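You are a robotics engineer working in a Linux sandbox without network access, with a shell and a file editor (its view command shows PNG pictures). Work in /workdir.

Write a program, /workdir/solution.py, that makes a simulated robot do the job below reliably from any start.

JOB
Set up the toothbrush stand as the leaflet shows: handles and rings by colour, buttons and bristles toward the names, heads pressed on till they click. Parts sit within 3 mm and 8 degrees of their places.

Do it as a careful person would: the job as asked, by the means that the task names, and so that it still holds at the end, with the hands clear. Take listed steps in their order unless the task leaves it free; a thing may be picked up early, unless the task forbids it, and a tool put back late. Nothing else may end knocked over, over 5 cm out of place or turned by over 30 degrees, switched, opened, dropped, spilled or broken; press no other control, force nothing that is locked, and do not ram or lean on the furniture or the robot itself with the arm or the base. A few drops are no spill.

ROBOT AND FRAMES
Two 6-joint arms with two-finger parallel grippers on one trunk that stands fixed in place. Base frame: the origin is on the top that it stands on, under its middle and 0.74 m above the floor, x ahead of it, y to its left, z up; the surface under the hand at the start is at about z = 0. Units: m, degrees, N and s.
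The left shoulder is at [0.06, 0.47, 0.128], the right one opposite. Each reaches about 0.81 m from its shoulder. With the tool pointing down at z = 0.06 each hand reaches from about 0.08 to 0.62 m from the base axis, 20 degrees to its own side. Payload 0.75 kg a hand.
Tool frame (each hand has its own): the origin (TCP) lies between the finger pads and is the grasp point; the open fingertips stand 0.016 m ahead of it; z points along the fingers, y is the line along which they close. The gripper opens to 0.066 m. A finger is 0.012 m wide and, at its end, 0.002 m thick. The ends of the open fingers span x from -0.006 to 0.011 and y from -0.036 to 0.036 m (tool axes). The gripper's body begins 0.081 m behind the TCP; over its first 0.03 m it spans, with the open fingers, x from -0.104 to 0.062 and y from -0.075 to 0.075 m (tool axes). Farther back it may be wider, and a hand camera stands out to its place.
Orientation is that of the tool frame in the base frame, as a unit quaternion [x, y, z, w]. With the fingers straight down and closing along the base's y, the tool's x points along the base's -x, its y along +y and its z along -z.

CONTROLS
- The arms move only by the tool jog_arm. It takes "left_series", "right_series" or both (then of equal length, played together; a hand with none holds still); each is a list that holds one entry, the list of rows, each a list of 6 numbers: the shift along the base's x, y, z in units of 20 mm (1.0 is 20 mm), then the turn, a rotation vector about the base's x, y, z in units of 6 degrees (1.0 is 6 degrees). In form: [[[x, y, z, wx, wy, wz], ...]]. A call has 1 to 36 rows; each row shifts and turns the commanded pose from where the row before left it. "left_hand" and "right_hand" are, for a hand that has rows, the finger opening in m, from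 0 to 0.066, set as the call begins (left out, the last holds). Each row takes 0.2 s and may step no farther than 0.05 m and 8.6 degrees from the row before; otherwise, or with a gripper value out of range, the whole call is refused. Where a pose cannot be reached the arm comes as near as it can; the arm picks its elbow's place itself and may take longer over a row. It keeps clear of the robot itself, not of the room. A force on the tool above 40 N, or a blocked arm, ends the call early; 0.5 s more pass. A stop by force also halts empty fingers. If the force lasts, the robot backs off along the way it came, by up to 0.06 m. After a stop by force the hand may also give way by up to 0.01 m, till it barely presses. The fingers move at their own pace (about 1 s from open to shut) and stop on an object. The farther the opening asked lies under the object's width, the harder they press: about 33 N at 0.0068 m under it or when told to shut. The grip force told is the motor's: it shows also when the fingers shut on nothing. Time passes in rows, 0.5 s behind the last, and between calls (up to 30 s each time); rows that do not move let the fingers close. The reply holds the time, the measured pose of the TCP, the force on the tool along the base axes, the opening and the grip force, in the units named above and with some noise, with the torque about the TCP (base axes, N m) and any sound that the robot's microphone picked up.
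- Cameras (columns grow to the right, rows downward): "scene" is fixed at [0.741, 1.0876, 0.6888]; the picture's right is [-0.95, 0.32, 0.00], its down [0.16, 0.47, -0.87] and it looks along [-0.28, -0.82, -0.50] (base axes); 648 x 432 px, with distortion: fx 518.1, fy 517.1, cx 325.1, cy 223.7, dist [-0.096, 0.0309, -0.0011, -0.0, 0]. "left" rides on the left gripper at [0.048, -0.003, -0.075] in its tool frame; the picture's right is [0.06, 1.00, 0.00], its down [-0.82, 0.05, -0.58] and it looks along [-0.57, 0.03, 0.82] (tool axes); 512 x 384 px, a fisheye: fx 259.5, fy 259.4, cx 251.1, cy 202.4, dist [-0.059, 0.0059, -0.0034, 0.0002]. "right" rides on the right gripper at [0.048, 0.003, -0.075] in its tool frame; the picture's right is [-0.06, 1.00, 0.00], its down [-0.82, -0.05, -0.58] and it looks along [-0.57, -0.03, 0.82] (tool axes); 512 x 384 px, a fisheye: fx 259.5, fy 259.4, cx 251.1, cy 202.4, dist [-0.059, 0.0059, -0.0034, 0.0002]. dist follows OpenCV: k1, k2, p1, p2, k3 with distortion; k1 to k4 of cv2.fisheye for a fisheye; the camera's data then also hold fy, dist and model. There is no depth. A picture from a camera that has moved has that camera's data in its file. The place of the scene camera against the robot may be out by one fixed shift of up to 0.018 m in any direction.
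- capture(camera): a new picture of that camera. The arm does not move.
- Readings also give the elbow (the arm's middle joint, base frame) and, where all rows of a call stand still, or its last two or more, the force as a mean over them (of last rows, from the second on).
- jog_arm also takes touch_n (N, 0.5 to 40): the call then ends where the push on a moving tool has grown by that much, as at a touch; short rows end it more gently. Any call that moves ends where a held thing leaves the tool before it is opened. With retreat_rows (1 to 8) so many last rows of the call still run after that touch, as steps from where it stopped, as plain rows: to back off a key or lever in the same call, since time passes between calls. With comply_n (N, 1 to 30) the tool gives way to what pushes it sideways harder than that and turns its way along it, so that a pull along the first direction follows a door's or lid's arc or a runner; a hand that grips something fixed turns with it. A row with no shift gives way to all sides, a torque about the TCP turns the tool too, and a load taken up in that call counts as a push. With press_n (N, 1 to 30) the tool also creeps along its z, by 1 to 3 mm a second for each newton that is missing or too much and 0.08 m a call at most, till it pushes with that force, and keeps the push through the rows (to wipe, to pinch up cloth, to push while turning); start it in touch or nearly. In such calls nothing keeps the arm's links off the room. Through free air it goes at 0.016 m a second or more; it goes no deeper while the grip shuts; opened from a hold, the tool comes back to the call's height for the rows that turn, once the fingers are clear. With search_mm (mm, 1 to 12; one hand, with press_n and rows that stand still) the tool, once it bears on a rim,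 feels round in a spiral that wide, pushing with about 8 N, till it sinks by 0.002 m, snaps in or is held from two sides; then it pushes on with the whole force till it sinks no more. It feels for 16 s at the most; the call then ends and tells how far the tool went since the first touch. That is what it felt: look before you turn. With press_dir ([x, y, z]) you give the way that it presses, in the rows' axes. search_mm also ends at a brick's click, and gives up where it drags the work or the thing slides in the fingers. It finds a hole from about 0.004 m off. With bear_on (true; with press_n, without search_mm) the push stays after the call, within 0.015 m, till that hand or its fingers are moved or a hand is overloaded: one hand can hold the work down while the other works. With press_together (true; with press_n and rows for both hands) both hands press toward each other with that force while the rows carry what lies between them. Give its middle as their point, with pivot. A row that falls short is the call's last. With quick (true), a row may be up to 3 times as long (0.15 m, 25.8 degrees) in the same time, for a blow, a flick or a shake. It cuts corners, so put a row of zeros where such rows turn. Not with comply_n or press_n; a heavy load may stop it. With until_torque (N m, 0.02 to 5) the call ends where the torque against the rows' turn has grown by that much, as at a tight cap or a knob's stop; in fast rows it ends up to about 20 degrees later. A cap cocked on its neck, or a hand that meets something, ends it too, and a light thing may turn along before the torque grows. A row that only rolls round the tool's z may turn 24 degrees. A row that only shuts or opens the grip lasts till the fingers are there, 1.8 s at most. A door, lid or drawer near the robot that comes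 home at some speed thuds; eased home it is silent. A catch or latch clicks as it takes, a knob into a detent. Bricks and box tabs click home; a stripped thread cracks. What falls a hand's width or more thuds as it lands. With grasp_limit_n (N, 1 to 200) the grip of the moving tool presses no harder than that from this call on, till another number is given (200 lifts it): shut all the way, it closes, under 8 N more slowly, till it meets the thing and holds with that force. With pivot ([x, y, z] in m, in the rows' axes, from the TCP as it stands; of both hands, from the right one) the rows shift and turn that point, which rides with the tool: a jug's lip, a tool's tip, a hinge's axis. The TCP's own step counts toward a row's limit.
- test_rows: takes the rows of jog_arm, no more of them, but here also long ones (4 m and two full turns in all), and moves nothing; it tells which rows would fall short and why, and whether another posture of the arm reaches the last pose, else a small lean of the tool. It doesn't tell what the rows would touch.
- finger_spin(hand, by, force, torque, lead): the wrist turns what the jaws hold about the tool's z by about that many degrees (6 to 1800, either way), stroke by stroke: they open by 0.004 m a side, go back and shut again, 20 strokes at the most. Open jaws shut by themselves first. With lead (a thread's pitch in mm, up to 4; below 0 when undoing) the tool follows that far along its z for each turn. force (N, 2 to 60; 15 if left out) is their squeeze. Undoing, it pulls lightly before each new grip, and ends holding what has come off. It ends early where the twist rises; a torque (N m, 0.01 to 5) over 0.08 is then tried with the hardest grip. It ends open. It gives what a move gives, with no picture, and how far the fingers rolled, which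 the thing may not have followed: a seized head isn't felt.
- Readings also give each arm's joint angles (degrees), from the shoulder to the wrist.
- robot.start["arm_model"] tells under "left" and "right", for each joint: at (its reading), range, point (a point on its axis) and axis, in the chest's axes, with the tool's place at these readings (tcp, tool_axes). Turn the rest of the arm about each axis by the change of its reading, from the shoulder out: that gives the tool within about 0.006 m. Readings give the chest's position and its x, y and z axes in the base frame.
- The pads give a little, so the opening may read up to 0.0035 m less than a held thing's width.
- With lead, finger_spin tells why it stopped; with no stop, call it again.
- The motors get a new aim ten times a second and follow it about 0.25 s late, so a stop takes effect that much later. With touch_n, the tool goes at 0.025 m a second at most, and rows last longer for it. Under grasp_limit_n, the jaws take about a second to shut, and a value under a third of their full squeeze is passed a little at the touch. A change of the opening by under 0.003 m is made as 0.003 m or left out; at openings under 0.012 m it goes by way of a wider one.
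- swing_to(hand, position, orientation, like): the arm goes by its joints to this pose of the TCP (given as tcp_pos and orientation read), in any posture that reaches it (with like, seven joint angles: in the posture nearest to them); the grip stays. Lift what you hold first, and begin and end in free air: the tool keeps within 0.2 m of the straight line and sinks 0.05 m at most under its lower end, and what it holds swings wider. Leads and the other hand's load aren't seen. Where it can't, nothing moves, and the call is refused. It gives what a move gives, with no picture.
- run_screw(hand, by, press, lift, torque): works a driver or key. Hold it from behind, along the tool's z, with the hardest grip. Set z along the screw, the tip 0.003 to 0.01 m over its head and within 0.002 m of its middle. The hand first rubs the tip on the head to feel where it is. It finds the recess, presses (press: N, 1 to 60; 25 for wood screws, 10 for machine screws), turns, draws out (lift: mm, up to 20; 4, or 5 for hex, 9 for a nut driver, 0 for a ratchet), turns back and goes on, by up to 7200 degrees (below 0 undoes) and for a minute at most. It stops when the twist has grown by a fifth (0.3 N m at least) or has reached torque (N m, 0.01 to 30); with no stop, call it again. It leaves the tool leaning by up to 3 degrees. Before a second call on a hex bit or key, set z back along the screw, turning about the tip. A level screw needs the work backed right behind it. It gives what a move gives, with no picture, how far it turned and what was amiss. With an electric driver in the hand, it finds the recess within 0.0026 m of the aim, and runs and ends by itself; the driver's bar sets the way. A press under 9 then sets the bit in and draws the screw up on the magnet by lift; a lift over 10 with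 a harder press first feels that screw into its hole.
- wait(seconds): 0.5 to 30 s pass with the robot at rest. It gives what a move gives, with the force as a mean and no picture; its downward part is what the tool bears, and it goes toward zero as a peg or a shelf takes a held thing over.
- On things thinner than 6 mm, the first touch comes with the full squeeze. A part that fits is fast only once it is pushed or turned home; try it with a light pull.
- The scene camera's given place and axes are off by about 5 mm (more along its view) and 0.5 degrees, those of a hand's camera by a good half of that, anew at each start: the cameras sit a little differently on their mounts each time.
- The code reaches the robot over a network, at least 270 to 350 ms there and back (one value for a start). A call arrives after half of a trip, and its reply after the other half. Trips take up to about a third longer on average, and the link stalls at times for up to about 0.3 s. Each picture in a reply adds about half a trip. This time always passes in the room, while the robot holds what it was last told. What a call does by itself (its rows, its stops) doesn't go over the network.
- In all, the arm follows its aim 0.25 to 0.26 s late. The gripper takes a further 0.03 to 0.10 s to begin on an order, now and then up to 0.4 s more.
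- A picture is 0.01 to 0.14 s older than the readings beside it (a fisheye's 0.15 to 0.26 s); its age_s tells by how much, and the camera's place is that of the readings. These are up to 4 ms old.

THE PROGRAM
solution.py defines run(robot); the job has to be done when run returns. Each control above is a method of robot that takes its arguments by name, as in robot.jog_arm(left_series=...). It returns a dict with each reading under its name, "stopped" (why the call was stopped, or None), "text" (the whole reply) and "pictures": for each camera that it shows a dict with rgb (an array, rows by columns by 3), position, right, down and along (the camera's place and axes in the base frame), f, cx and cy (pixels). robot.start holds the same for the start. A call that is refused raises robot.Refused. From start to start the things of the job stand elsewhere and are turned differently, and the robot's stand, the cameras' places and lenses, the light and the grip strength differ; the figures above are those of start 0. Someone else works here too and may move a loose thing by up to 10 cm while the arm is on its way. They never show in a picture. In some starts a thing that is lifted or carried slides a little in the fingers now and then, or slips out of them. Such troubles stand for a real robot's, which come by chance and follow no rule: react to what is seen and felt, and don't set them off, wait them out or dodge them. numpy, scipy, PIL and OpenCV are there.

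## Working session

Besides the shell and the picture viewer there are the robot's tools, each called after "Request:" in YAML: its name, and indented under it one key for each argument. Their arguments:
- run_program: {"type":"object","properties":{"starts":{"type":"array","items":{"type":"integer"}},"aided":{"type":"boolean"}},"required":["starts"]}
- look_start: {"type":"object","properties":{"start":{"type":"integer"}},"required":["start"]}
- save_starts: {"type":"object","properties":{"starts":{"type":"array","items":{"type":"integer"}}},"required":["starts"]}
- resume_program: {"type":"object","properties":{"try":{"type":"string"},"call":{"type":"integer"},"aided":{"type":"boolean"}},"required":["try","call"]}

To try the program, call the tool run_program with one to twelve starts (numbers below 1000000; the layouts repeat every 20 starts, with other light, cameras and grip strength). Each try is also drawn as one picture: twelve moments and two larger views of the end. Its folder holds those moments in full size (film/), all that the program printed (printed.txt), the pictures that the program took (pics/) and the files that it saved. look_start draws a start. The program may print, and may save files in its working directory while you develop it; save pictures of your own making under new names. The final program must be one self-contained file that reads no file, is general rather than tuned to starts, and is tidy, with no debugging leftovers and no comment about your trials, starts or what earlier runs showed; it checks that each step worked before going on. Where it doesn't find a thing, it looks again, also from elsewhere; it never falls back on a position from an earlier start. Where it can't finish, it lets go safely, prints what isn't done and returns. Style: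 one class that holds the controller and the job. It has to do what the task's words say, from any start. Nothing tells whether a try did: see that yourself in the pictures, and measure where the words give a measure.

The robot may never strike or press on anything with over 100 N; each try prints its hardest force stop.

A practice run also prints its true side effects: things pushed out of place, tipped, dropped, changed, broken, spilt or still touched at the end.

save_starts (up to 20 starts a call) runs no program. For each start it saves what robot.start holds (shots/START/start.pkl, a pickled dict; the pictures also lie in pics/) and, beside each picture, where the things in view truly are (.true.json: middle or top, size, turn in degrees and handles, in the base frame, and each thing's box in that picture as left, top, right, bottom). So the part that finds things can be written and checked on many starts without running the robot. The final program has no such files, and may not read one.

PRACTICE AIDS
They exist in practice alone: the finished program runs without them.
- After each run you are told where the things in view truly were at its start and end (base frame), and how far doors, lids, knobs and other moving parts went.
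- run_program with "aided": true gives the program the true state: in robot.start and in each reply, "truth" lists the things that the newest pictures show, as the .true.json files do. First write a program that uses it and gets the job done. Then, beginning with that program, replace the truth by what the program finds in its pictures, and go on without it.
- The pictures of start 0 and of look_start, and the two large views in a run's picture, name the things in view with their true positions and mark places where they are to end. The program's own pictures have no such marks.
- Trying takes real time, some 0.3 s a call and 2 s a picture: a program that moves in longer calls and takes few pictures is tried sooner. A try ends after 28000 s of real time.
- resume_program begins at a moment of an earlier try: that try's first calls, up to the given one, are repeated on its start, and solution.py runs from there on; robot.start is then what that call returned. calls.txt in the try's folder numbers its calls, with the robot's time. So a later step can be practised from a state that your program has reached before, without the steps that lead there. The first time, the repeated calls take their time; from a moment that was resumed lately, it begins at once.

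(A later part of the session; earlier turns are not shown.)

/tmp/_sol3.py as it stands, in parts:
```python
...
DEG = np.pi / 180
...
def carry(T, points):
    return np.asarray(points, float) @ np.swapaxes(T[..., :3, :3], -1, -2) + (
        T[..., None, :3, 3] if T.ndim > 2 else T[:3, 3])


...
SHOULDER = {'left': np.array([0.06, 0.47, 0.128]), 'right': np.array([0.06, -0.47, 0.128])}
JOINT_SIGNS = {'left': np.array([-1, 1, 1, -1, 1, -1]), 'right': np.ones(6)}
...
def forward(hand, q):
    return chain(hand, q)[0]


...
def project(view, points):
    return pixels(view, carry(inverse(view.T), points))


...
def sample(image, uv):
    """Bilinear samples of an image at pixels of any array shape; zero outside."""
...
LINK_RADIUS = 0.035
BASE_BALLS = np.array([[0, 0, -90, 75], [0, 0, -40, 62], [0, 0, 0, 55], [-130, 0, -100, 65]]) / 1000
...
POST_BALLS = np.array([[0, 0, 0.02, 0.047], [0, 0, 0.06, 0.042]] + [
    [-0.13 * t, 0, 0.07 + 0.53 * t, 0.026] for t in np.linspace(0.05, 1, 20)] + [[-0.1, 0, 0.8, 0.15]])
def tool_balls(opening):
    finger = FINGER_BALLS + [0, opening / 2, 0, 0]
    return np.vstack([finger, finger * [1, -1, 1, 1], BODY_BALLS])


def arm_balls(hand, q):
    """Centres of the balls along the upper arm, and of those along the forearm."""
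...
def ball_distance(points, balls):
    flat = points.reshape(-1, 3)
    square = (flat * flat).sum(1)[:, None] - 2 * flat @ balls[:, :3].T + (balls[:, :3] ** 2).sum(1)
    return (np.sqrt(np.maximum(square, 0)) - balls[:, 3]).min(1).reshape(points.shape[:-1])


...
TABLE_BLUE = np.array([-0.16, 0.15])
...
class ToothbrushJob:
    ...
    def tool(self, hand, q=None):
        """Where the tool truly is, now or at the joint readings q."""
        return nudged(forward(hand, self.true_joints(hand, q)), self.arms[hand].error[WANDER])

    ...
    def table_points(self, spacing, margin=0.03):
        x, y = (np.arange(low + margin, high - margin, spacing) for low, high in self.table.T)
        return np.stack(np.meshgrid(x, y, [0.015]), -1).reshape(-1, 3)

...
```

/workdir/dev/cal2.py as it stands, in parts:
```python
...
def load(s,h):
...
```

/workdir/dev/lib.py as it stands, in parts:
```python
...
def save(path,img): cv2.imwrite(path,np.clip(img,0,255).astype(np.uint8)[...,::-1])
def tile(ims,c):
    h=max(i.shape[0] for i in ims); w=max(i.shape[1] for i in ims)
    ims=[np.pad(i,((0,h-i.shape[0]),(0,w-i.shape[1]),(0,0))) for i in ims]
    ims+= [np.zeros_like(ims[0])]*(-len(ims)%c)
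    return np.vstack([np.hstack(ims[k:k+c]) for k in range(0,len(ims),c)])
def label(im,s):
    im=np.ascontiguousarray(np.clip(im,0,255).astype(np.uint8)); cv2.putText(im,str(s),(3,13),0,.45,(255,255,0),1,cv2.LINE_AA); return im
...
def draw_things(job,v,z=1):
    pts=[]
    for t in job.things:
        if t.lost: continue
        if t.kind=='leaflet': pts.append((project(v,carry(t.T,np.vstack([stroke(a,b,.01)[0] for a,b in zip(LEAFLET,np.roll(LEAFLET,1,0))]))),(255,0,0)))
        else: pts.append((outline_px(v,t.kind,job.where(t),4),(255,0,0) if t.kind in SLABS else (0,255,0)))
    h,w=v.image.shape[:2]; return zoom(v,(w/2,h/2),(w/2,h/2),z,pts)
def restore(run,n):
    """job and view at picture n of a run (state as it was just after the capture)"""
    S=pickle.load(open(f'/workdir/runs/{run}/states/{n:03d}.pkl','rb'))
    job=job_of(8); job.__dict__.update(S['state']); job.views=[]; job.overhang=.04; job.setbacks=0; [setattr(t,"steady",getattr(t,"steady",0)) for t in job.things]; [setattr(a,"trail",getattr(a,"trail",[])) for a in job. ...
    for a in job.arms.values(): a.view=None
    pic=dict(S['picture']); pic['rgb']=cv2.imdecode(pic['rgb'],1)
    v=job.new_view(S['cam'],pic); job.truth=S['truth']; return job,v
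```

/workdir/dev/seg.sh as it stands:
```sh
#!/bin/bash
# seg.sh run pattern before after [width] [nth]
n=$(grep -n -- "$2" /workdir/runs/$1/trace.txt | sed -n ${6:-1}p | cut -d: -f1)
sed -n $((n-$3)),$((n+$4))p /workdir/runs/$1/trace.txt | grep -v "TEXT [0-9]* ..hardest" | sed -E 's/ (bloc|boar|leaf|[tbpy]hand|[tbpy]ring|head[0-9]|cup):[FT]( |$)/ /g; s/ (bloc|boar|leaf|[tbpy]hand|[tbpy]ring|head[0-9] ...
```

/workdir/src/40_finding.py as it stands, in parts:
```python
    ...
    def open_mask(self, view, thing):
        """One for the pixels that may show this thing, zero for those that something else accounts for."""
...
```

Request:
run_program:
  starts: [22,28]
  aided: true

```text
start 22: the program ran to its end; ended at 1214 s after 367 calls; force stops 0; side effects: none; picture: runs/019_start22/film.png
truly, at the start (base frame, m): toothbrush stand middle [0.122, -0.047, 0.015], turned 83.0 degrees; teal marker ring middle [0.12, 0.241, 0.008], turned 13.0 degrees; blue brush handle middle [0.146, -0.278, 0.08], turned 102.0 degrees; blue marker ring middle [-0.074, 0.089, 0.004], turned -154.0 degrees; pink marker ring middle [0.269, 0.089, 0.004], turned 45.0 degrees; yellow brush handle middle [0.086, -0.281, 0.08], turned 109.0 degrees; yellow marker ring middle [0.063, 0.257, 0.016], turned -53.0 degrees; green rinse cup middle [0.273, 0.291, 0.038], turned -41.0 degrees; fresh brush head middle [0.174, 0.344, 0.052], turned 98.0 degrees; fresh brush head middle [0.115, 0.335, 0.052], turned 98.0 degrees; fresh brush head middle [0.055, 0.327, 0.052], turned 98.0 degrees; fresh brush head middle [-0.004, 0.319, 0.052], turned 98.0 degrees; handle block middle [0.056, -0.282, 0.012], turned 93.0 degrees; peg board middle [0.087, 0.303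, 0.014], turned 98.0 degrees
truly, at the end (base frame, m): toothbrush stand middle [0.122, -0.047, 0.015], turned 83.0 degrees; teal brush handle middle [0.026, -0.284, 0.08], turned 79.0 degrees; teal marker ring middle [0.12, 0.241, 0.008], turned 13.0 degrees; blue brush handle middle [0.146, -0.278, 0.08], turned 102.0 degrees; blue marker ring middle [-0.074, 0.089, 0.004], turned -154.0 degrees; pink brush handle middle [-0.034, -0.287, 0.08], turned 87.0 degrees; pink marker ring middle [0.269, 0.089, 0.004], turned 45.0 degrees; yellow brush handle middle [0.126, -0.007, 0.084], turned 85.0 degrees; yellow marker ring middle [0.126, -0.007, 0.132], turned -18.0 degrees; green rinse cup middle [0.135, 0.064, 0.048], turned -27.0 degrees; fresh brush head middle [0.174, 0.344, 0.052], turned 98.0 degrees; fresh brush head middle [0.115, 0.336, 0.052], turned 98.0 degrees; fresh brush head middle [0.129, -0.007, 0.178], turned 84.0 degrees; fresh brush head middle [-0.004, 0.319, 0.052], turned 98.0 degrees; handle block middle [0.056, -0.282, 0.012], turned 93.0 degrees; leaflet middle [-0.21, 0.074, 0.133], turned 92.0 degrees
aborted
367 118 792s ['something is not where it was', 'the head is not where it seemed to be', 'the right arm fell short', 'the right arm fell short', 'the right arm fell short', 'the right arm fell short']

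start 28: the program ran to its end; ended at 691 s after 198 calls; force stops 0; side effects: sonic teal is still touched; picture: runs/019_start28/film.png
truly, at the start (base frame, m): toothbrush stand middle [0.188, -0.037, 0.015], turned -101.0 degrees; teal brush handle middle [0.296, 0.233, 0.08], turned -114.0 degrees; blue brush handle middle [0.178, 0.254, 0.08], turned -91.0 degrees; blue marker ring middle [0.275, -0.23, 0.004], turned 18.0 degrees; pink brush handle middle [0.355, 0.223, 0.08], turned -106.0 degrees; pink marker ring middle [0.022, -0.203, 0.004], turned 101.0 degrees; yellow brush handle middle [0.237, 0.244, 0.08], turned -84.0 degrees; yellow marker ring middle [0.05, -0.164, 0.004], turned 159.0 degrees; green rinse cup middle [0.312, -0.433, 0.038], turned -56.0 degrees; fresh brush head middle [0.058, -0.333, 0.052], turned -90.0 degrees; fresh brush head middle [0.118, -0.333, 0.052], turned -90.0 degrees; fresh brush head middle [0.178, -0.333, 0.052], turned -90.0 degrees; fresh brush head middle [0.238, -0.333, 0.052], turned -90.0 degrees; leaflet middle [0.444, -0.152, 0.133], turned -85.0 degrees; peg board middle [0.15, -0.305, 0.014], turned -90.0 degrees; handle block middle [0.267, 0.239, 0.012], turned -100.0 degrees
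truly, at the end (base frame, m): toothbrush stand middle [0.188, -0.037, 0.015], turned -101.0 degrees; teal brush handle middle [0.197, 0.036, 0.11], turned -23.0 degrees; teal marker ring middle [0.066, -0.123, 0.004], turned 64.0 degrees; blue brush handle middle [0.178, 0.254, 0.08], turned -91.0 degrees; blue marker ring middle [0.275, -0.23, 0.004], turned 18.0 degrees; pink brush handle middle [0.355, 0.223, 0.08], turned -106.0 degrees; pink marker ring middle [0.022, -0.203, 0.004], turned 101.0 degrees; yellow brush handle middle [0.237, 0.244, 0.08], turned -84.0 degrees; yellow marker ring middle [0.05, -0.164, 0.004], turned 159.0 degrees; green rinse cup middle [0.167, -0.147, 0.048], turned -28.0 degrees; fresh brush head middle [0.058, -0.333, 0.052], turned -90.0 degrees; fresh brush head middle [0.118, -0.333, 0.052], turned -90.0 degrees; fresh brush head middle [0.178, -0.333, 0.052], turned -90.0 degrees; fresh brush head middle [0.238, -0.333, 0.052], turned -90.0 degrees; handle block middle [0.267, 0.239, 0.012], turned -100.0 degrees; leaflet middle [0.444, -0.152, 0.133], turned -85.0 degrees
aborted
198 61 450s ['something is not where it was', 'something is not where it was', 'something is not where it was', 'something is not where it was', 'the left arm fell short', 'something is not where it was']
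```

```bash
cd /workdir && dev/seg.sh 019_start28 "fit_in cup" 3 75 170 | sed -E 's/ miss \[[^]]*\]//'
```

```text
shut 0.0513 19.1
#33 r cup*:F(0.74,1.00,0.95,155,0)e[-3,-2,0]
plan cup* right final pitch 14 w None worth 1.10
91 fit_in cup* 
#34 r S cup*:F(0.74,0.98,0.96,156,1)e[-1,-1,0]t16/16 bring:G(0.51,0.00)e[-2,-2,0] 
#35 r S cup*:F(0.59,0.99,0.90,145,0)e[-1,-1,1] 
96 feel_in cup* 
#36 r S cup*:F(0.65,0.99,0.88,142,0)e[-1,0,1] 
102 touch F0 aside [0.1 0.9] above 15.0 lean 0.5 yaw -0.0 [0.9, 6.0, -0.5] 0.0513
103 touch F0 aside [-0.7 -0.6] above 7.1 lean 1.4 yaw -0.0 [-0.5, -5.9, -1.3] 0.0513
104 touch F0 aside [ 0.3 -0.3] above 1.5 lean 1.7 yaw -0.0 [-3.1, -7.4, 5.7] 0.0513
105 touch F0 aside [ 0.3 -0.5] above 1.3 lean 1.8 yaw -0.0 [-2.5, -10.0, 9.2] 0.0513
105 press_home cup* 
105 let_go cup* stan
106 touch F0 aside [ 0.2 -0.7] above 1.3 lean 1.8 yaw -0.0 [-1.5, -4.8, -1.6] 0.0513
#37 r S 
109 study cup
#38 r S cup:F(0.62,1.00,0.94,144,0)e[-2,-1,1] 
in_place cup True [ 0.4 0.8 0.2 -0. ] 0 e[-2,-1,1]
111 put_aside cup
111 bring thand
111 study thand
#39 l leaf:G(0.58,0.22)e[-4,8,0] thand:F(0.41,1.00,0.78,53,7)e[-1,0,0]y115 
#40 l leaf:G(0.63,0.08) bloc:G(0.46,0.17)e[0,-1,0] thand:F(0.27,1.00,0.87,123,11)e[0,0,0]y3 thand:-112~4.5
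#41 l stan:G(0.68,0.05)e[-1,-1,0]y-1 thand:F(0.48,1.00,0.78,81,4)e[0,0,0]y3 
#42 l stan:G(0.76,0.02)e[-1,-1,0]y-1 bloc:G(0.47,0.03)e[0,-1,0] thand:F(0.73,0.95,0.89,136,14)e[0,0,0]y2 bhand:G(0.60,0.29)e[0,1,0]y-162 
#43 r thand:F(0.68,0.99,0.86,77,11)e[0,0,0]y1 thand:-4~5.3 bhand:+163~5.6 yhand:-75~3.2
in_place thand False [170.8 -4.1 0.5 -11.5] 2 e[0,0,0]y1
plan thand left final pitch 0 w 0.028 worth 1.42
125 pick thand 
#44 l stan:G(0.77,0.00)e[-1,-1,0]y-1 thand:F(0.73,0.94,0.97,125,3)e[0,0,0]y1 phand:-102~2.0
SETBACK 130 something is not where it was
130 recover
130 bring thand
find stan False 1 score 0.13 [ 0.187 -0.038 0. ] 
find stan True 2 score 0.60 [ 0.191 -0.043 0. ] e[3,-6,0]y-1
133 study thand
in_place thand False [170.9 -4.1 0.5 -11.8] 2 e[0,0,0]y1
plan thand left final pitch 0 w 0.028 worth 1.57
133 pick thand 
#46 l stan:G(0.78,0.03)e[-2,-1,0]y-1 thand:F(0.73,0.94,0.93,120,2)e[0,0,0]y1 phand:-1~2.0
#47 l stan:G(0.59,0.06)e[-1,-1,0]y-1 thand:F(0.73,0.87,0.88,123,2)e[0,0,0]y1 phand:+0~1.8
#48 l thand:F(0.73,0.87,0.95,149,0)e[0,0,0]y1 
shut 0.0258 32.6
#49 l stan:G(0.61,0.03)e[-1,-1,0]y-1 thand*:F(0.78,0.83,0.91,140,1)e[1,0,0]y2 
SETBACK 149 something is not where it was
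149 recover
149 bring thand*
find stan False 1 score 0.29 [ 0.187 -0.038 0. ] 
find stan True 2 score 0.72 [ 0.166 -0.152 0. ] e[-22,-115,0]y-0
plan thand* left final pitch -2 w None worth 1.11
152 fit_in thand* 
#51 l stan:G(0.78,0.08)e[-23,-109,0]y-1 thand*:F(0.64,0.95,0.92,142,3)e[-1,1,1]y3t13/13 
SETBACK 156 something is not where it was
156 recover
156 bring thand*
find stan True 2 score 0.57 [ 0.19 -0.294 0. ] e[2,-257,0]y106
plan thand* left relay [ 0.135 -0.035] pitch -2 w None worth 0.60
156 set_down thand* 
#52 l thand*:F(0.78,0.77,0.92,142,3)e[-1,1,2]y2
#53 l thand*:F(0.72,0.80,0.73,112,10)e[-2,0,5]y4t3/4
165 let_go thand* 
TEXT 167 ["left hand out of reach, approached as far as the arm can: row 1 (row 1: the arm can't take that pose from this posture; short by 0.0 m and 5.0 degrees)"]
SETBACK 167 the left arm fell short
167 recover
168 bring thand
168 study thand
#54 r thand:T(1.00,0.72,0.26,47,-1)e[59,-4,21]y42t0/55
#55 r thand:G(0.94,0.24)e[59,-4,21]y43t0/55
SETBACK 176 something is not where it was
176 recover
176 bring thand
find thand True 1 score 0.83 [ 0.136 -0.044 0.012] e[-4,-1,-1]y-112t57/55
176 study thand
#56 r thand:F(0.70,1.00,0.87,91,6)e[-2,-2,-1]y-111t55/55 
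#57 r thand:F(0.60,1.00,0.76,71,26)e[-2,-1,0]y-112t55/55 
in_place thand False [269.9 -0.2 54.8 162.4] 0 e[-2,-1,0]y-112t55/55
plan thand left relay [ 0.195 -0.05 ] pitch 90 w 0.028 worth 0.71
180 pick thand 
```

```bash
cd /workdir && cat > /tmp/t8.py <<'E'
exec(open('/workdir/dev/lib.py').read())
run=sys.argv[1]; ims=[]
for n in range(1,62):
    S=pickle.load(open(f'/workdir/runs/{run}/states/{n:03d}.pkl','rb'))
    if S['cam']=='left': a=S['state']['arms']['left']; print(n,a.blue.round(3),round(float(a.light),2),end=' | ')
for n in map(int,sys.argv[2:]):
    job,v=restore(run,n); ims+=[label(draw_things(job,v),n),np.dstack([v.like['white'],v.like['table'],v.blocked*.5])*255]
save('/tmp/a.png',tile(ims,2))
E
OMP_NUM_THREADS=1 python3 /tmp/t8.py 019_start28 39 44
```

```text
1 [-0.156  0.182] 4.71 | 4 [-0.142  0.152] 4.9 | 5 [-0.145  0.154] 4.97 | 6 [-0.144  0.16 ] 4.82 | 10 [-0.125  0.132] 4.87 | 11 [-0.021  0.047] 5.45 | 12 [ 0.05  -0.049] 5.3 | 13 [ 0.064 -0.077] 5.25 | 14 [ 0.044 -0.044] 5.35 | 15 [ 0.047 -0.045] 5.27 | 16 [ 0.054 -0.057] 5.29 | 24 [ 0.052 -0.049] 5.29 | 27 [ 0.076 -0.104] 5.33 | 39 [ 0.047 -0.062] 4.48 | 40 [ 0.049 -0.053] 5.31 | 41 [ 0.051 -0.05 ] 5.34 | 42 [ 0.05  -0.053] 5.39 | 44 [ 0.068 -0.09 ] 5.36 | 46 [ 0.06  -0.071] 5.25 | 47 [ 0.057 -0.069] 5.05 | 48 [ 0.053 -0.065] 4.94 | 49 [ 0.062 -0.076] 5.27 | 51 [ 0.045 -0.043] 5.28 | 52 [ 0.037 -0.03 ] 5.14 | 53 [ 0.036 -0.027] 5.08 | 58 [-0.083  0.106] 5.17 | 59 [-0.059  0.085] 5.25 | 60 [-0.048  0.075] 5.39 | 61 [-0.066  0.091] 5.17 | 
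```

View /tmp/a.png

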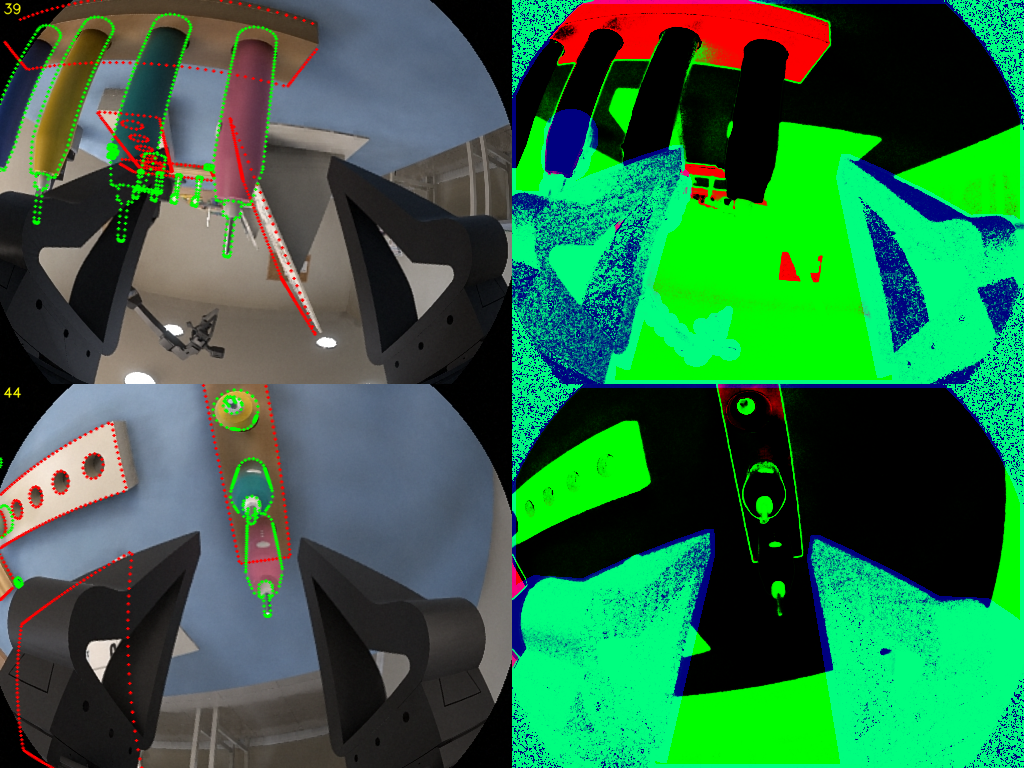

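```bash
cd /workdir && cat > /tmp/t9.py <<'E'
exec(open('/workdir/dev/lib.py').read())
for run in sys.argv[1:]:
    R={'left':[],'right':[],'scene':[]}
    for n in list(range(1,24))+list(range(24,200,4)):
        try: job,v=restore(run,n)
        except Exception: break
        m=job.open_mask(v,Record(hue='white',kind='table',lost=True))
        log=np.log(v.image+6); hue=log[...,[0,2]]-log[...,1:2]
        uv=project(v,job.table_points(.012)*[1,1,0]); uv=uv[sample(m,uv)>.9]
        H,L=sample(hue,uv),sample(v.light,uv); b=TABLE_BLUE
        for r in (.15,.1,.07):
            ok=(np.linalg.norm(H-b,axis=1)<r)&(L>3.7)
            if ok.sum()>60: b=np.median(H[ok],0)
        if ok.sum()>60: R[v.name].append([*b,np.median(L[ok])])
    for c,a in R.items():
        if len(a)>1: a=np.array(a); print(run,c,len(a),'first',a[0].round(2),'med',np.median(a,0).round(2),'min',a.min(0).round(2),'max',a.max(0).round(2))
E
export OMP_NUM_THREADS=1; python3 /tmp/t9.py 019_start28 018_start20 018_start28 > /tmp/o1 & python3 /tmp/t9.py 019_start22 018_start30 > /tmp/o2; wait; cat /tmp/o1 /tmp/o2; dev/seg.sh 019_start22 "SETBACK" 50 16 170 | sed -E 's/ miss \[[^]]*\]//'
```

```text
019_start28 left 17 first [-0.16  0.18  4.71] med [-0.14  0.15  4.9 ] min [-0.16  0.08  4.65] max [-0.05  0.18  5.38]
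019_start28 right 15 first [-0.21  0.22  4.73] med [-0.17  0.17  4.82] min [-0.21  0.13  4.57] max [-0.13  0.22  4.97]
018_start20 left 37 first [-0.12  0.14  5.22] med [-0.14  0.16  5.14] min [-0.17  0.13  5.02] max [-0.1   0.17  5.32]
018_start20 right 28 first [-0.16  0.16  5.33] med [-0.16  0.17  5.18] min [-0.18  0.16  5.05] max [-0.15  0.17  5.33]
018_start28 left 26 first [-0.16  0.18  4.72] med [-0.14  0.15  4.85] min [-0.16  0.11  4.67] max [-0.1   0.18  5.15]
018_start28 right 22 first [-0.21  0.22  4.73] med [-0.18  0.17  4.74] min [-0.21  0.14  4.51] max [-0.14  0.22  4.94]
019_start22 left 25 first [-0.18  0.14  5.03] med [-0.18  0.14  5.02] min [-0.2   0.11  4.7 ] max [-0.12  0.2   5.33]
019_start22 right 18 first [-0.2   0.15  4.92] med [-0.2   0.16  4.94] min [-0.22  0.13  4.67] max [-0.16  0.21  5.23]
019_start22 scene 2 first [-0.19  0.14  4.91] med [-0.19  0.15  4.89] min [-0.2   0.14  4.87] max [-0.19  0.15  4.91]
018_start30 left 36 first [-0.14  0.13  5.25] med [-0.15  0.13  5.14] min [-0.16  0.12  4.99] max [-0.13  0.14  5.31]
018_start30 right 30 first [-0.16  0.13  5.25] med [-0.16  0.13  5.17] min [-0.18  0.12  4.93] max [-0.15  0.13  5.32]
235 feel_in head0* 
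#78 l S yhand:F(0.36,0.77,0.87,60,4)e[3,-1,0]y-2 head0*:F(0.81,0.96,0.79,78,1)e[5,-1,-1]y-1
237 touch F0 aside [0.4 0.6] above 12.4 lean 1.3 yaw 0.8 [0.6, -13.7, 4.0] 0.0099
238 touch F0 aside [0.9 1.1] above 11.7 lean 0.7 yaw 0.3 [0.5, -9.1, 4.5] 0.0099
#79 l S yhand:F(0.45,0.84,0.92,65,14)e[3,-2,0]y-2 head0*:F(0.76,0.97,0.78,80,4)e[6,-2,-3]y-0
239 press_home head0* 
240 touch F8 aside [0.4 1.6] above 3.7 lean 1.8 yaw 0.8 [-0.1, 4.4, 2.1] 0.0099
241 touch F8 aside [ 1.3 -0.8] above 2.9 lean 1.6 yaw 0.7 [0.0, -4.8, 11.1] 0.0099
242 touch F12 aside [ 1. -0.2] above 2.3 lean 1.6 yaw 0.5 [-0.1, -4.3, 11.7] 0.0099
243 touch F16 aside [1. 0.5] above 1.7 lean 1.6 yaw 0.2 [0.3, 1.4, 12.5] 0.0099
244 touch F20 aside [ 0.8 -0.4] above 1.3 lean 1.7 yaw 0.4 [-0.1, -5.4, 17.2] 0.0099
245 touch F24 aside [ 0.3 -0.5] above 0.8 lean 1.7 yaw -0.5 [0.1, -3.9, 18.6] 0.0099
TEXT 246 ['heard: snap']
246 touch F28 aside [0.4 0.5] above -3.3 lean 1.7 yaw 0.1 [1.6, -2.9, 17.0] 0.0099
246 let_go head0* yhand
247 touch F0 aside [0.5 0.4] above -3.3 lean 1.7 yaw 0.1 [0.4, -10.0, 4.8] 0.0099
#80 l S head0:+1~2.0
250 study head0
#81 r S head0:F(0.81,0.87)e[3,-1,-2]y0 head0:+0~2.0
in_place head0 True [ 0.3 -1.5 1.3 0.9] 3 e[3,-1,-2]y0
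254 put_aside head0
254 bring yhand
254 study yhand
#82 r S yhand:H(0.00,0.00)e[3,-1,0]y-2
#83 r S yhand:H(0.00,0.00)e[3,-1,0]y-2
find yhand True 2 score 0.83 [ 0.131 -0.01 0.01 ] e[5,-3,0]y99
#84 r S yhand:F(0.23,1.00,0.81,46,22)e[1,-1,0]y99 
#85 r S yhand:F(0.41,1.00,0.88,46,13)e[2,-1,0]y-1 yhand:-100~1.8
#86 l S yhand:H(0.00,0.00)e[2,-1,0]y-1 
#87 l S yhand:H(0.00,0.00)e[2,-1,0]y-1
#88 l yhand:H(0.00,0.00)e[2,-1,0]y-1
#89 l S yhand:F(0.26,1.00,0.89,75,7)e[3,-1,0]y-1
#90 r S yhand:H(0.00,0.00)e[3,-1,0]y-1 
#91 r S yhand:H(0.00,0.00)e[3,-1,0]y-1
#92 r S yhand:H(0.00,0.00)e[3,-1,0]y-1
#93 r S yhand:F(0.29,1.00,0.75,40,6)e[3,-1,0]y-1 
in_place yhand False [0.4 0.1 0.1 0.5] 1 e[3,-1,0]y-1
plan yhand right relay [-0.175 -0.485] pitch 60 w 0.028 worth 0.65
284 pick yhand 
#94 r yhand:F(0.27,1.00,0.86,48,1)e[3,-1,0]y-1 yhand:+3~4.6
#95 r yhand:F(0.40,1.00,0.86,75,3)e[3,-1,0]y-1 
shut 0.0268 25.4
294 touch F0 aside [-0.7 -2.8] above 41.5 lean 0.6 yaw 0.9 [-1.5, 0.2, -6.9] 0.0268
#96 r yhand*:F(0.54,1.00,0.92,93,0)e[2,-1,1]y0 head0:G(0.85,0.27)e[0,5,-40]y101
plan yhand* right final pitch 60 w None worth 1.05
295 fit_in yhand* 
#97 r S yhand*:F(0.45,0.90,0.88,80,2)e[2,-1,0]y-0t12/12 
#98 r yhand*:F(0.50,1.00,0.81,83,0)e[2,-1,0]y-1 head0:G(0.85,0.27)e[-1,5,-43]y102
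300 feel_in yhand* 
#99 r yhand*:F(0.47,1.00,0.83,79,0)e[2,-1,0]y-1 head0:G(0.99,0.29)e[-3,2,-26]y102
SETBACK 301 something is not where it was
301 recover
302 bring yhand*
find head0 False 1 score 0.45 [ 0.129 -0.008 0.139] 
find head0 True 2 score 0.73 [0.136 0.076 0.03 ] e[59,195,-120]y-95t0/68
plan yhand* right final pitch 60 w None worth 1.20
304 fit_in yhand* 
#101 r S yhand*:F(0.38,1.00,0.74,65,1)e[2,-1,0]y0t11/10 
#102 r yhand*:F(0.48,1.00,0.60,93,4)e[3,-1,0]y-1 
309 feel_in yhand* 
#103 r yhand*:T(0.69,1.00,0.48,80,-1)e[3,-1,0]y-1
315 touch F0 aside [-0.2 -0. ] above 15.4 lean 0.9 yaw 1.4 [-1.1, -1.9, 0.1] 0.0268
316 touch F0 aside [0.9 0.6] above 10.6 lean 1.0 yaw 1.7 [1.0, 0.6, 1.3] 0.0268
317 touch F0 aside [-0.3 -0.7] above 3.0 lean 1.5 yaw 1.9 [-2.3, -2.3, 1.2] 0.0268
318 touch F0 aside [0.3 0.6] above 0.6 lean 1.0 yaw 2.2 [-0.1, -2.7, 5.1] 0.0268
319 touch F0 aside [0.3 0.6] above 0.6 lean 1.1 yaw 2.2 [-0.1, 0.1, -0.3] 0.0268
319 press_home yhand* 
```

```bash
cd /workdir && cat > /tmp/t8.py <<'E'
exec(open('/workdir/dev/lib.py').read())
run=sys.argv[1]; ims=[]
for n in map(int,sys.argv[2:]):
    job,v=restore(run,n); t=job.handles[3]; m=job.open_mask(v,t); v.image=v.image*(0.4+0.6*m[...,None]); ims+=[label(draw_things(job,v),n)]
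save('/tmp/a.png',tile(ims,3))
E
OMP_NUM_THREADS=1 python3 /tmp/t8.py 019_start22 82 83 86 87 90 91
```

```text
(no output)
```

View /tmp/a.png

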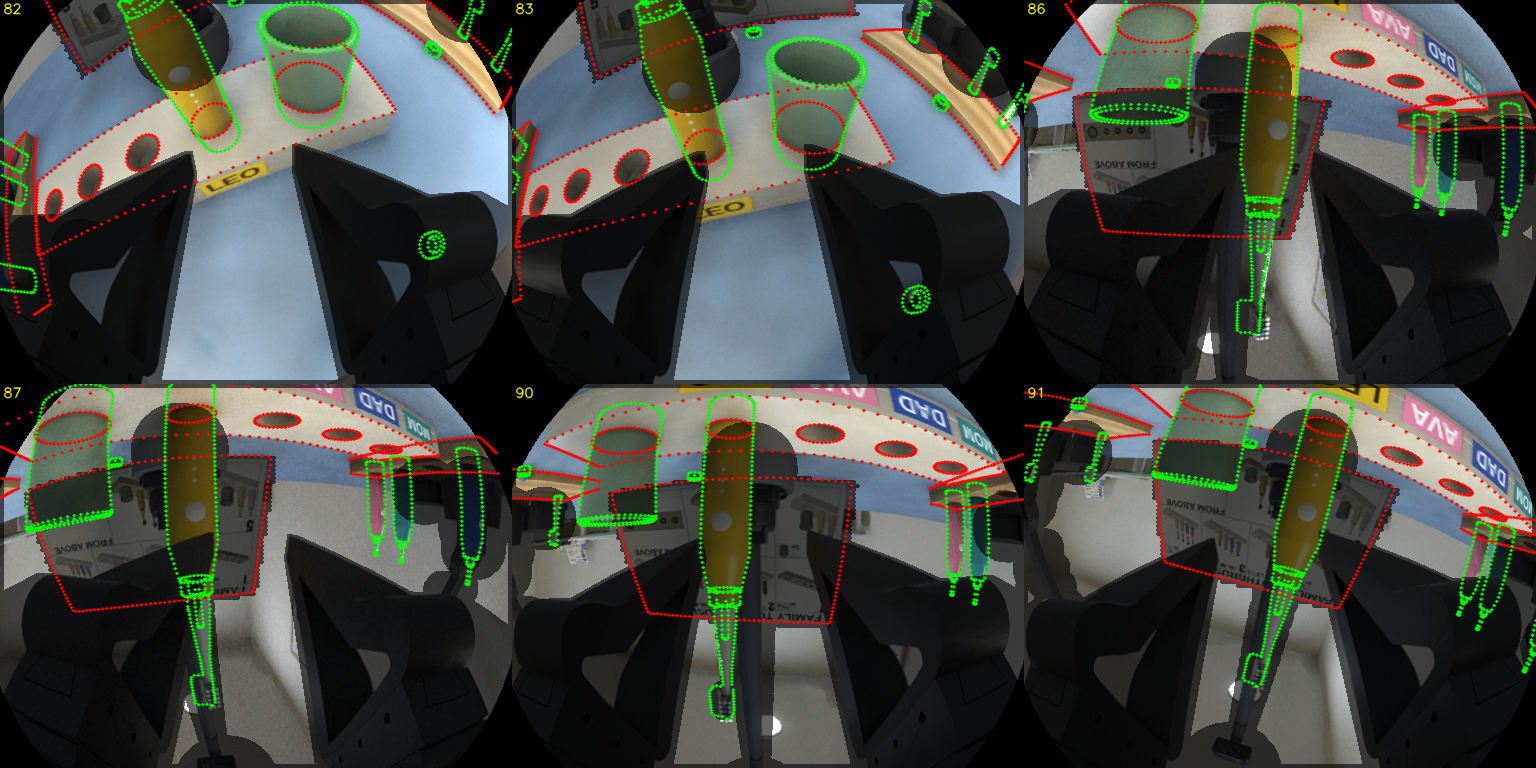

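```bash
cd /workdir && tail -32 runs/019_start22/trace.txt | cut -c1-230 | grep -v "^   #"; cat > /tmp/t10.py <<'E'
exec(open('/workdir/dev/lib.py').read())
L=pickle.load(open('/workdir/runs/019_start22/log.pkl','rb'))
for k in range(356,len(L)):
    n,kw,r,_=L[k]
    if n=='jog_arm':
        h='right' if 'right_series' in kw else 'left'; R=np.array(kw[h+'_series'][0])
        print(k+1,h,len(R),(R.sum(0)*[20,20,20,6,6,6]).round(0),r[h+'_tcp_pos'],r[h+'_joint angles'],r['stopped'])
E
python3 /tmp/t10.py
```

```text
330 [665s] bring head0
   find head0 False 4 score 0.44 [0.136 0.076 0.03 ] 
   find head0 False 5 score 0.47 [0.136 0.076 0.03 ] 
   find head0 False 6 score 0.51 [0.136 0.076 0.03 ] 
   find head0 False 9 score 0.59 [0.136 0.076 0.03 ] 
   find head0 False 11 score 0.58 [0.136 0.076 0.03 ] 
   find head0 True 13 score 0.60 [ 0.052 -0.304  0.031] e[-38,-288,-150]y9t90/0
357 [756s] study head0
   TEXT 359 ["right hand out of reach, approached as far as the arm can: row 17 (row 17: the arm would meet the robot's body; short by 0.009 m and 0.0 degrees)"]
SETBACK 359 the right arm fell short
359 [769s] recover
359 [769s] bring head0
359 [769s] study head0
   TEXT 360 ["right hand out of reach, approached as far as the arm can: row 1 (row 1: the arm would meet the robot's body; short by 0.012 m and 3.0 degrees)"]
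SETBACK 360 the right arm fell short
360 [770s] recover
360 [770s] bring head0
360 [770s] study head0
   TEXT 361 ["right hand out of reach, approached as far as the arm can: row 1 (row 1: the arm would meet the robot's body; short by 0.005 m and 4.0 degrees)"]
SETBACK 361 the right arm fell short
361 [776s] recover
361 [776s] bring head0
361 [776s] study head0
   TEXT 362 ["right hand out of reach, approached as far as the arm can: row 1 (row 1: the arm would meet the robot's body; short by 0.011 m and 7.0 degrees)"]
SETBACK 362 the right arm fell short
362 [776s] recover
362 [776s] bring head0
362 [776s] study head0
SETBACK 367 something is not where it was
END 367 118 792s
358 right 36 [219. -27. 163.  13. -53. -25.] [0.3861, -0.263, 0.3377] [15.7, -16.5, 0.0, 99.3, 37.7, 65.4, -123.7] None
359 right 22 [-263.  -76. -280.  -12.   61.   25.] [0.1243, -0.3392, 0.0858] [12.4, -8.7, 0.0, 148.9, 34.9, 85.2, -145.0] None
360 right 6 [ -9.  -7. -18.  -4.   3.   1.] [0.1243, -0.3392, 0.0858] [12.4, -8.7, 0.0, 148.9, 34.9, 85.2, -145.0] None
361 right 9 [-13. -10. -23.   6.   6.  16.] [0.1243, -0.3392, 0.0858] [12.4, -8.7, 0.0, 148.9, 34.9, 85.2, -145.0] None
362 right 5 [  4.  -8. -13.  -2.  -6.   7.] [0.1243, -0.3392, 0.0858] [12.4, -8.7, 0.0, 148.9, 34.9, 85.2, -145.0] None
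363 right 6 [ 3. -3.  3.  3.  0. -6.] [0.1272, -0.3416, 0.0881] [6.7, -9.2, 0.0, 150.8, 36.9, 85.7, -147.6] None
365 right 36 [  9. 183. 329.  11. -48.   2.] [0.1371, -0.1593, 0.4176] [65.3, -26.1, 0.0, 89.0, 18.0, 76.4, -80.3] None
366 right 19 [ -50.  -56. -344.  -51.    4.    4.] [0.087, -0.2149, 0.0744] [81.4, -5.6, 0.0, 128.0, 3.6, 65.5, -68.3] None
```

```bash
cd /workdir && grep -h "meet the robot" runs/*/trace.txt runs/*/printed.txt 2>/dev/null | wc -l; cat > /tmp/t11.py <<'E'
exec(open('/workdir/dev/lib.py').read())
def parts(hand,q,op):
    b=tool_balls(op); tool=carry(forward(hand,q),b[:,:3]); upper,fore=arm_balls(hand,q)
    ua=np.linalg.norm(tool[:,None]-upper,axis=-1).min(-1)-LINK_RADIUS-b[:,3]
    fb=np.linalg.norm(tool[:,:2]-SHOULDER[hand][:2],axis=-1)
    plate=np.hypot(np.maximum(fb-.105,0),np.maximum(tool[:,2]-.012,0))-b[:,3]
    base=ball_distance(tool-SHOULDER[hand],BASE_BALLS)-b[:,3]
    post=ball_distance(tool,POST_BALLS)-b[:,3]
    return np.round([ua.min(),plate.min(),base.min(),post.min()],3),(b[ua.argmin(),:3],b[base.argmin(),:3])
rows=[]
for f in sorted(glob.glob('/workdir/runs/01[789]*/log.pkl')):
    for k,(n,kw,r,_) in enumerate(pickle.load(open(f,'rb'))):
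        if n!='jog_arm': continue
        h='right' if 'right_series' in kw else 'left'
        q=np.array(r[h+'_joint angles'])[[0,1,3,4,5,6]]*JOINT_SIGNS[h]*DEG
        p,w=parts(h,q,r[h+'_gripper_width'])
        if 'meet the robot' in r['text']: print(f[14:25],k,(q/DEG).round(),p,w)
        else: rows.append(p)
rows=np.array(rows); print(np.sort(rows,0)[[0,2,5,10,20,50]])
E
python3 /tmp/t11.py
```

```text
6
018_start22 636 [  5. -16. 155. -44.  74. -37.] [0.082 0.068 0.023 0.329] (array([ 0.01 ,  0.057, -0.097]), array([-0.01 ,  0.057, -0.097]))
018_start22 639 [  4. -12. 154. -44.  70. -34.] [0.091 0.06  0.026 0.329] (array([ 0.01 ,  0.057, -0.097]), array([-0.01 ,  0.057, -0.097]))
019_start22 358 [  12.   -9.  149.   35.   85. -145.] [0.08  0.064 0.03  0.297] (array([-0.01 ,  0.057, -0.097]), array([ 0.022 ,  0.0489, -0.057 ]))
019_start22 359 [  12.   -9.  149.   35.   85. -145.] [0.08  0.064 0.03  0.297] (array([-0.01 ,  0.057, -0.097]), array([ 0.022 ,  0.0489, -0.057 ]))
019_start22 360 [  12.   -9.  149.   35.   85. -145.] [0.08  0.064 0.03  0.297] (array([-0.01 ,  0.057, -0.097]), array([ 0.022 ,  0.0489, -0.057 ]))
019_start22 361 [  12.   -9.  149.   35.   85. -145.] [0.08  0.064 0.03  0.297] (array([-0.01 ,  0.057, -0.097]), array([ 0.022 ,  0.0489, -0.057 ]))
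[[0.05  0.047 0.018 0.006]
 [0.076 0.059 0.018 0.011]
 [0.081 0.06  0.021 0.015]
 [0.085 0.067 0.026 0.016]
 [0.092 0.079 0.034 0.02 ]
 [0.125 0.108 0.083 0.024]]
```

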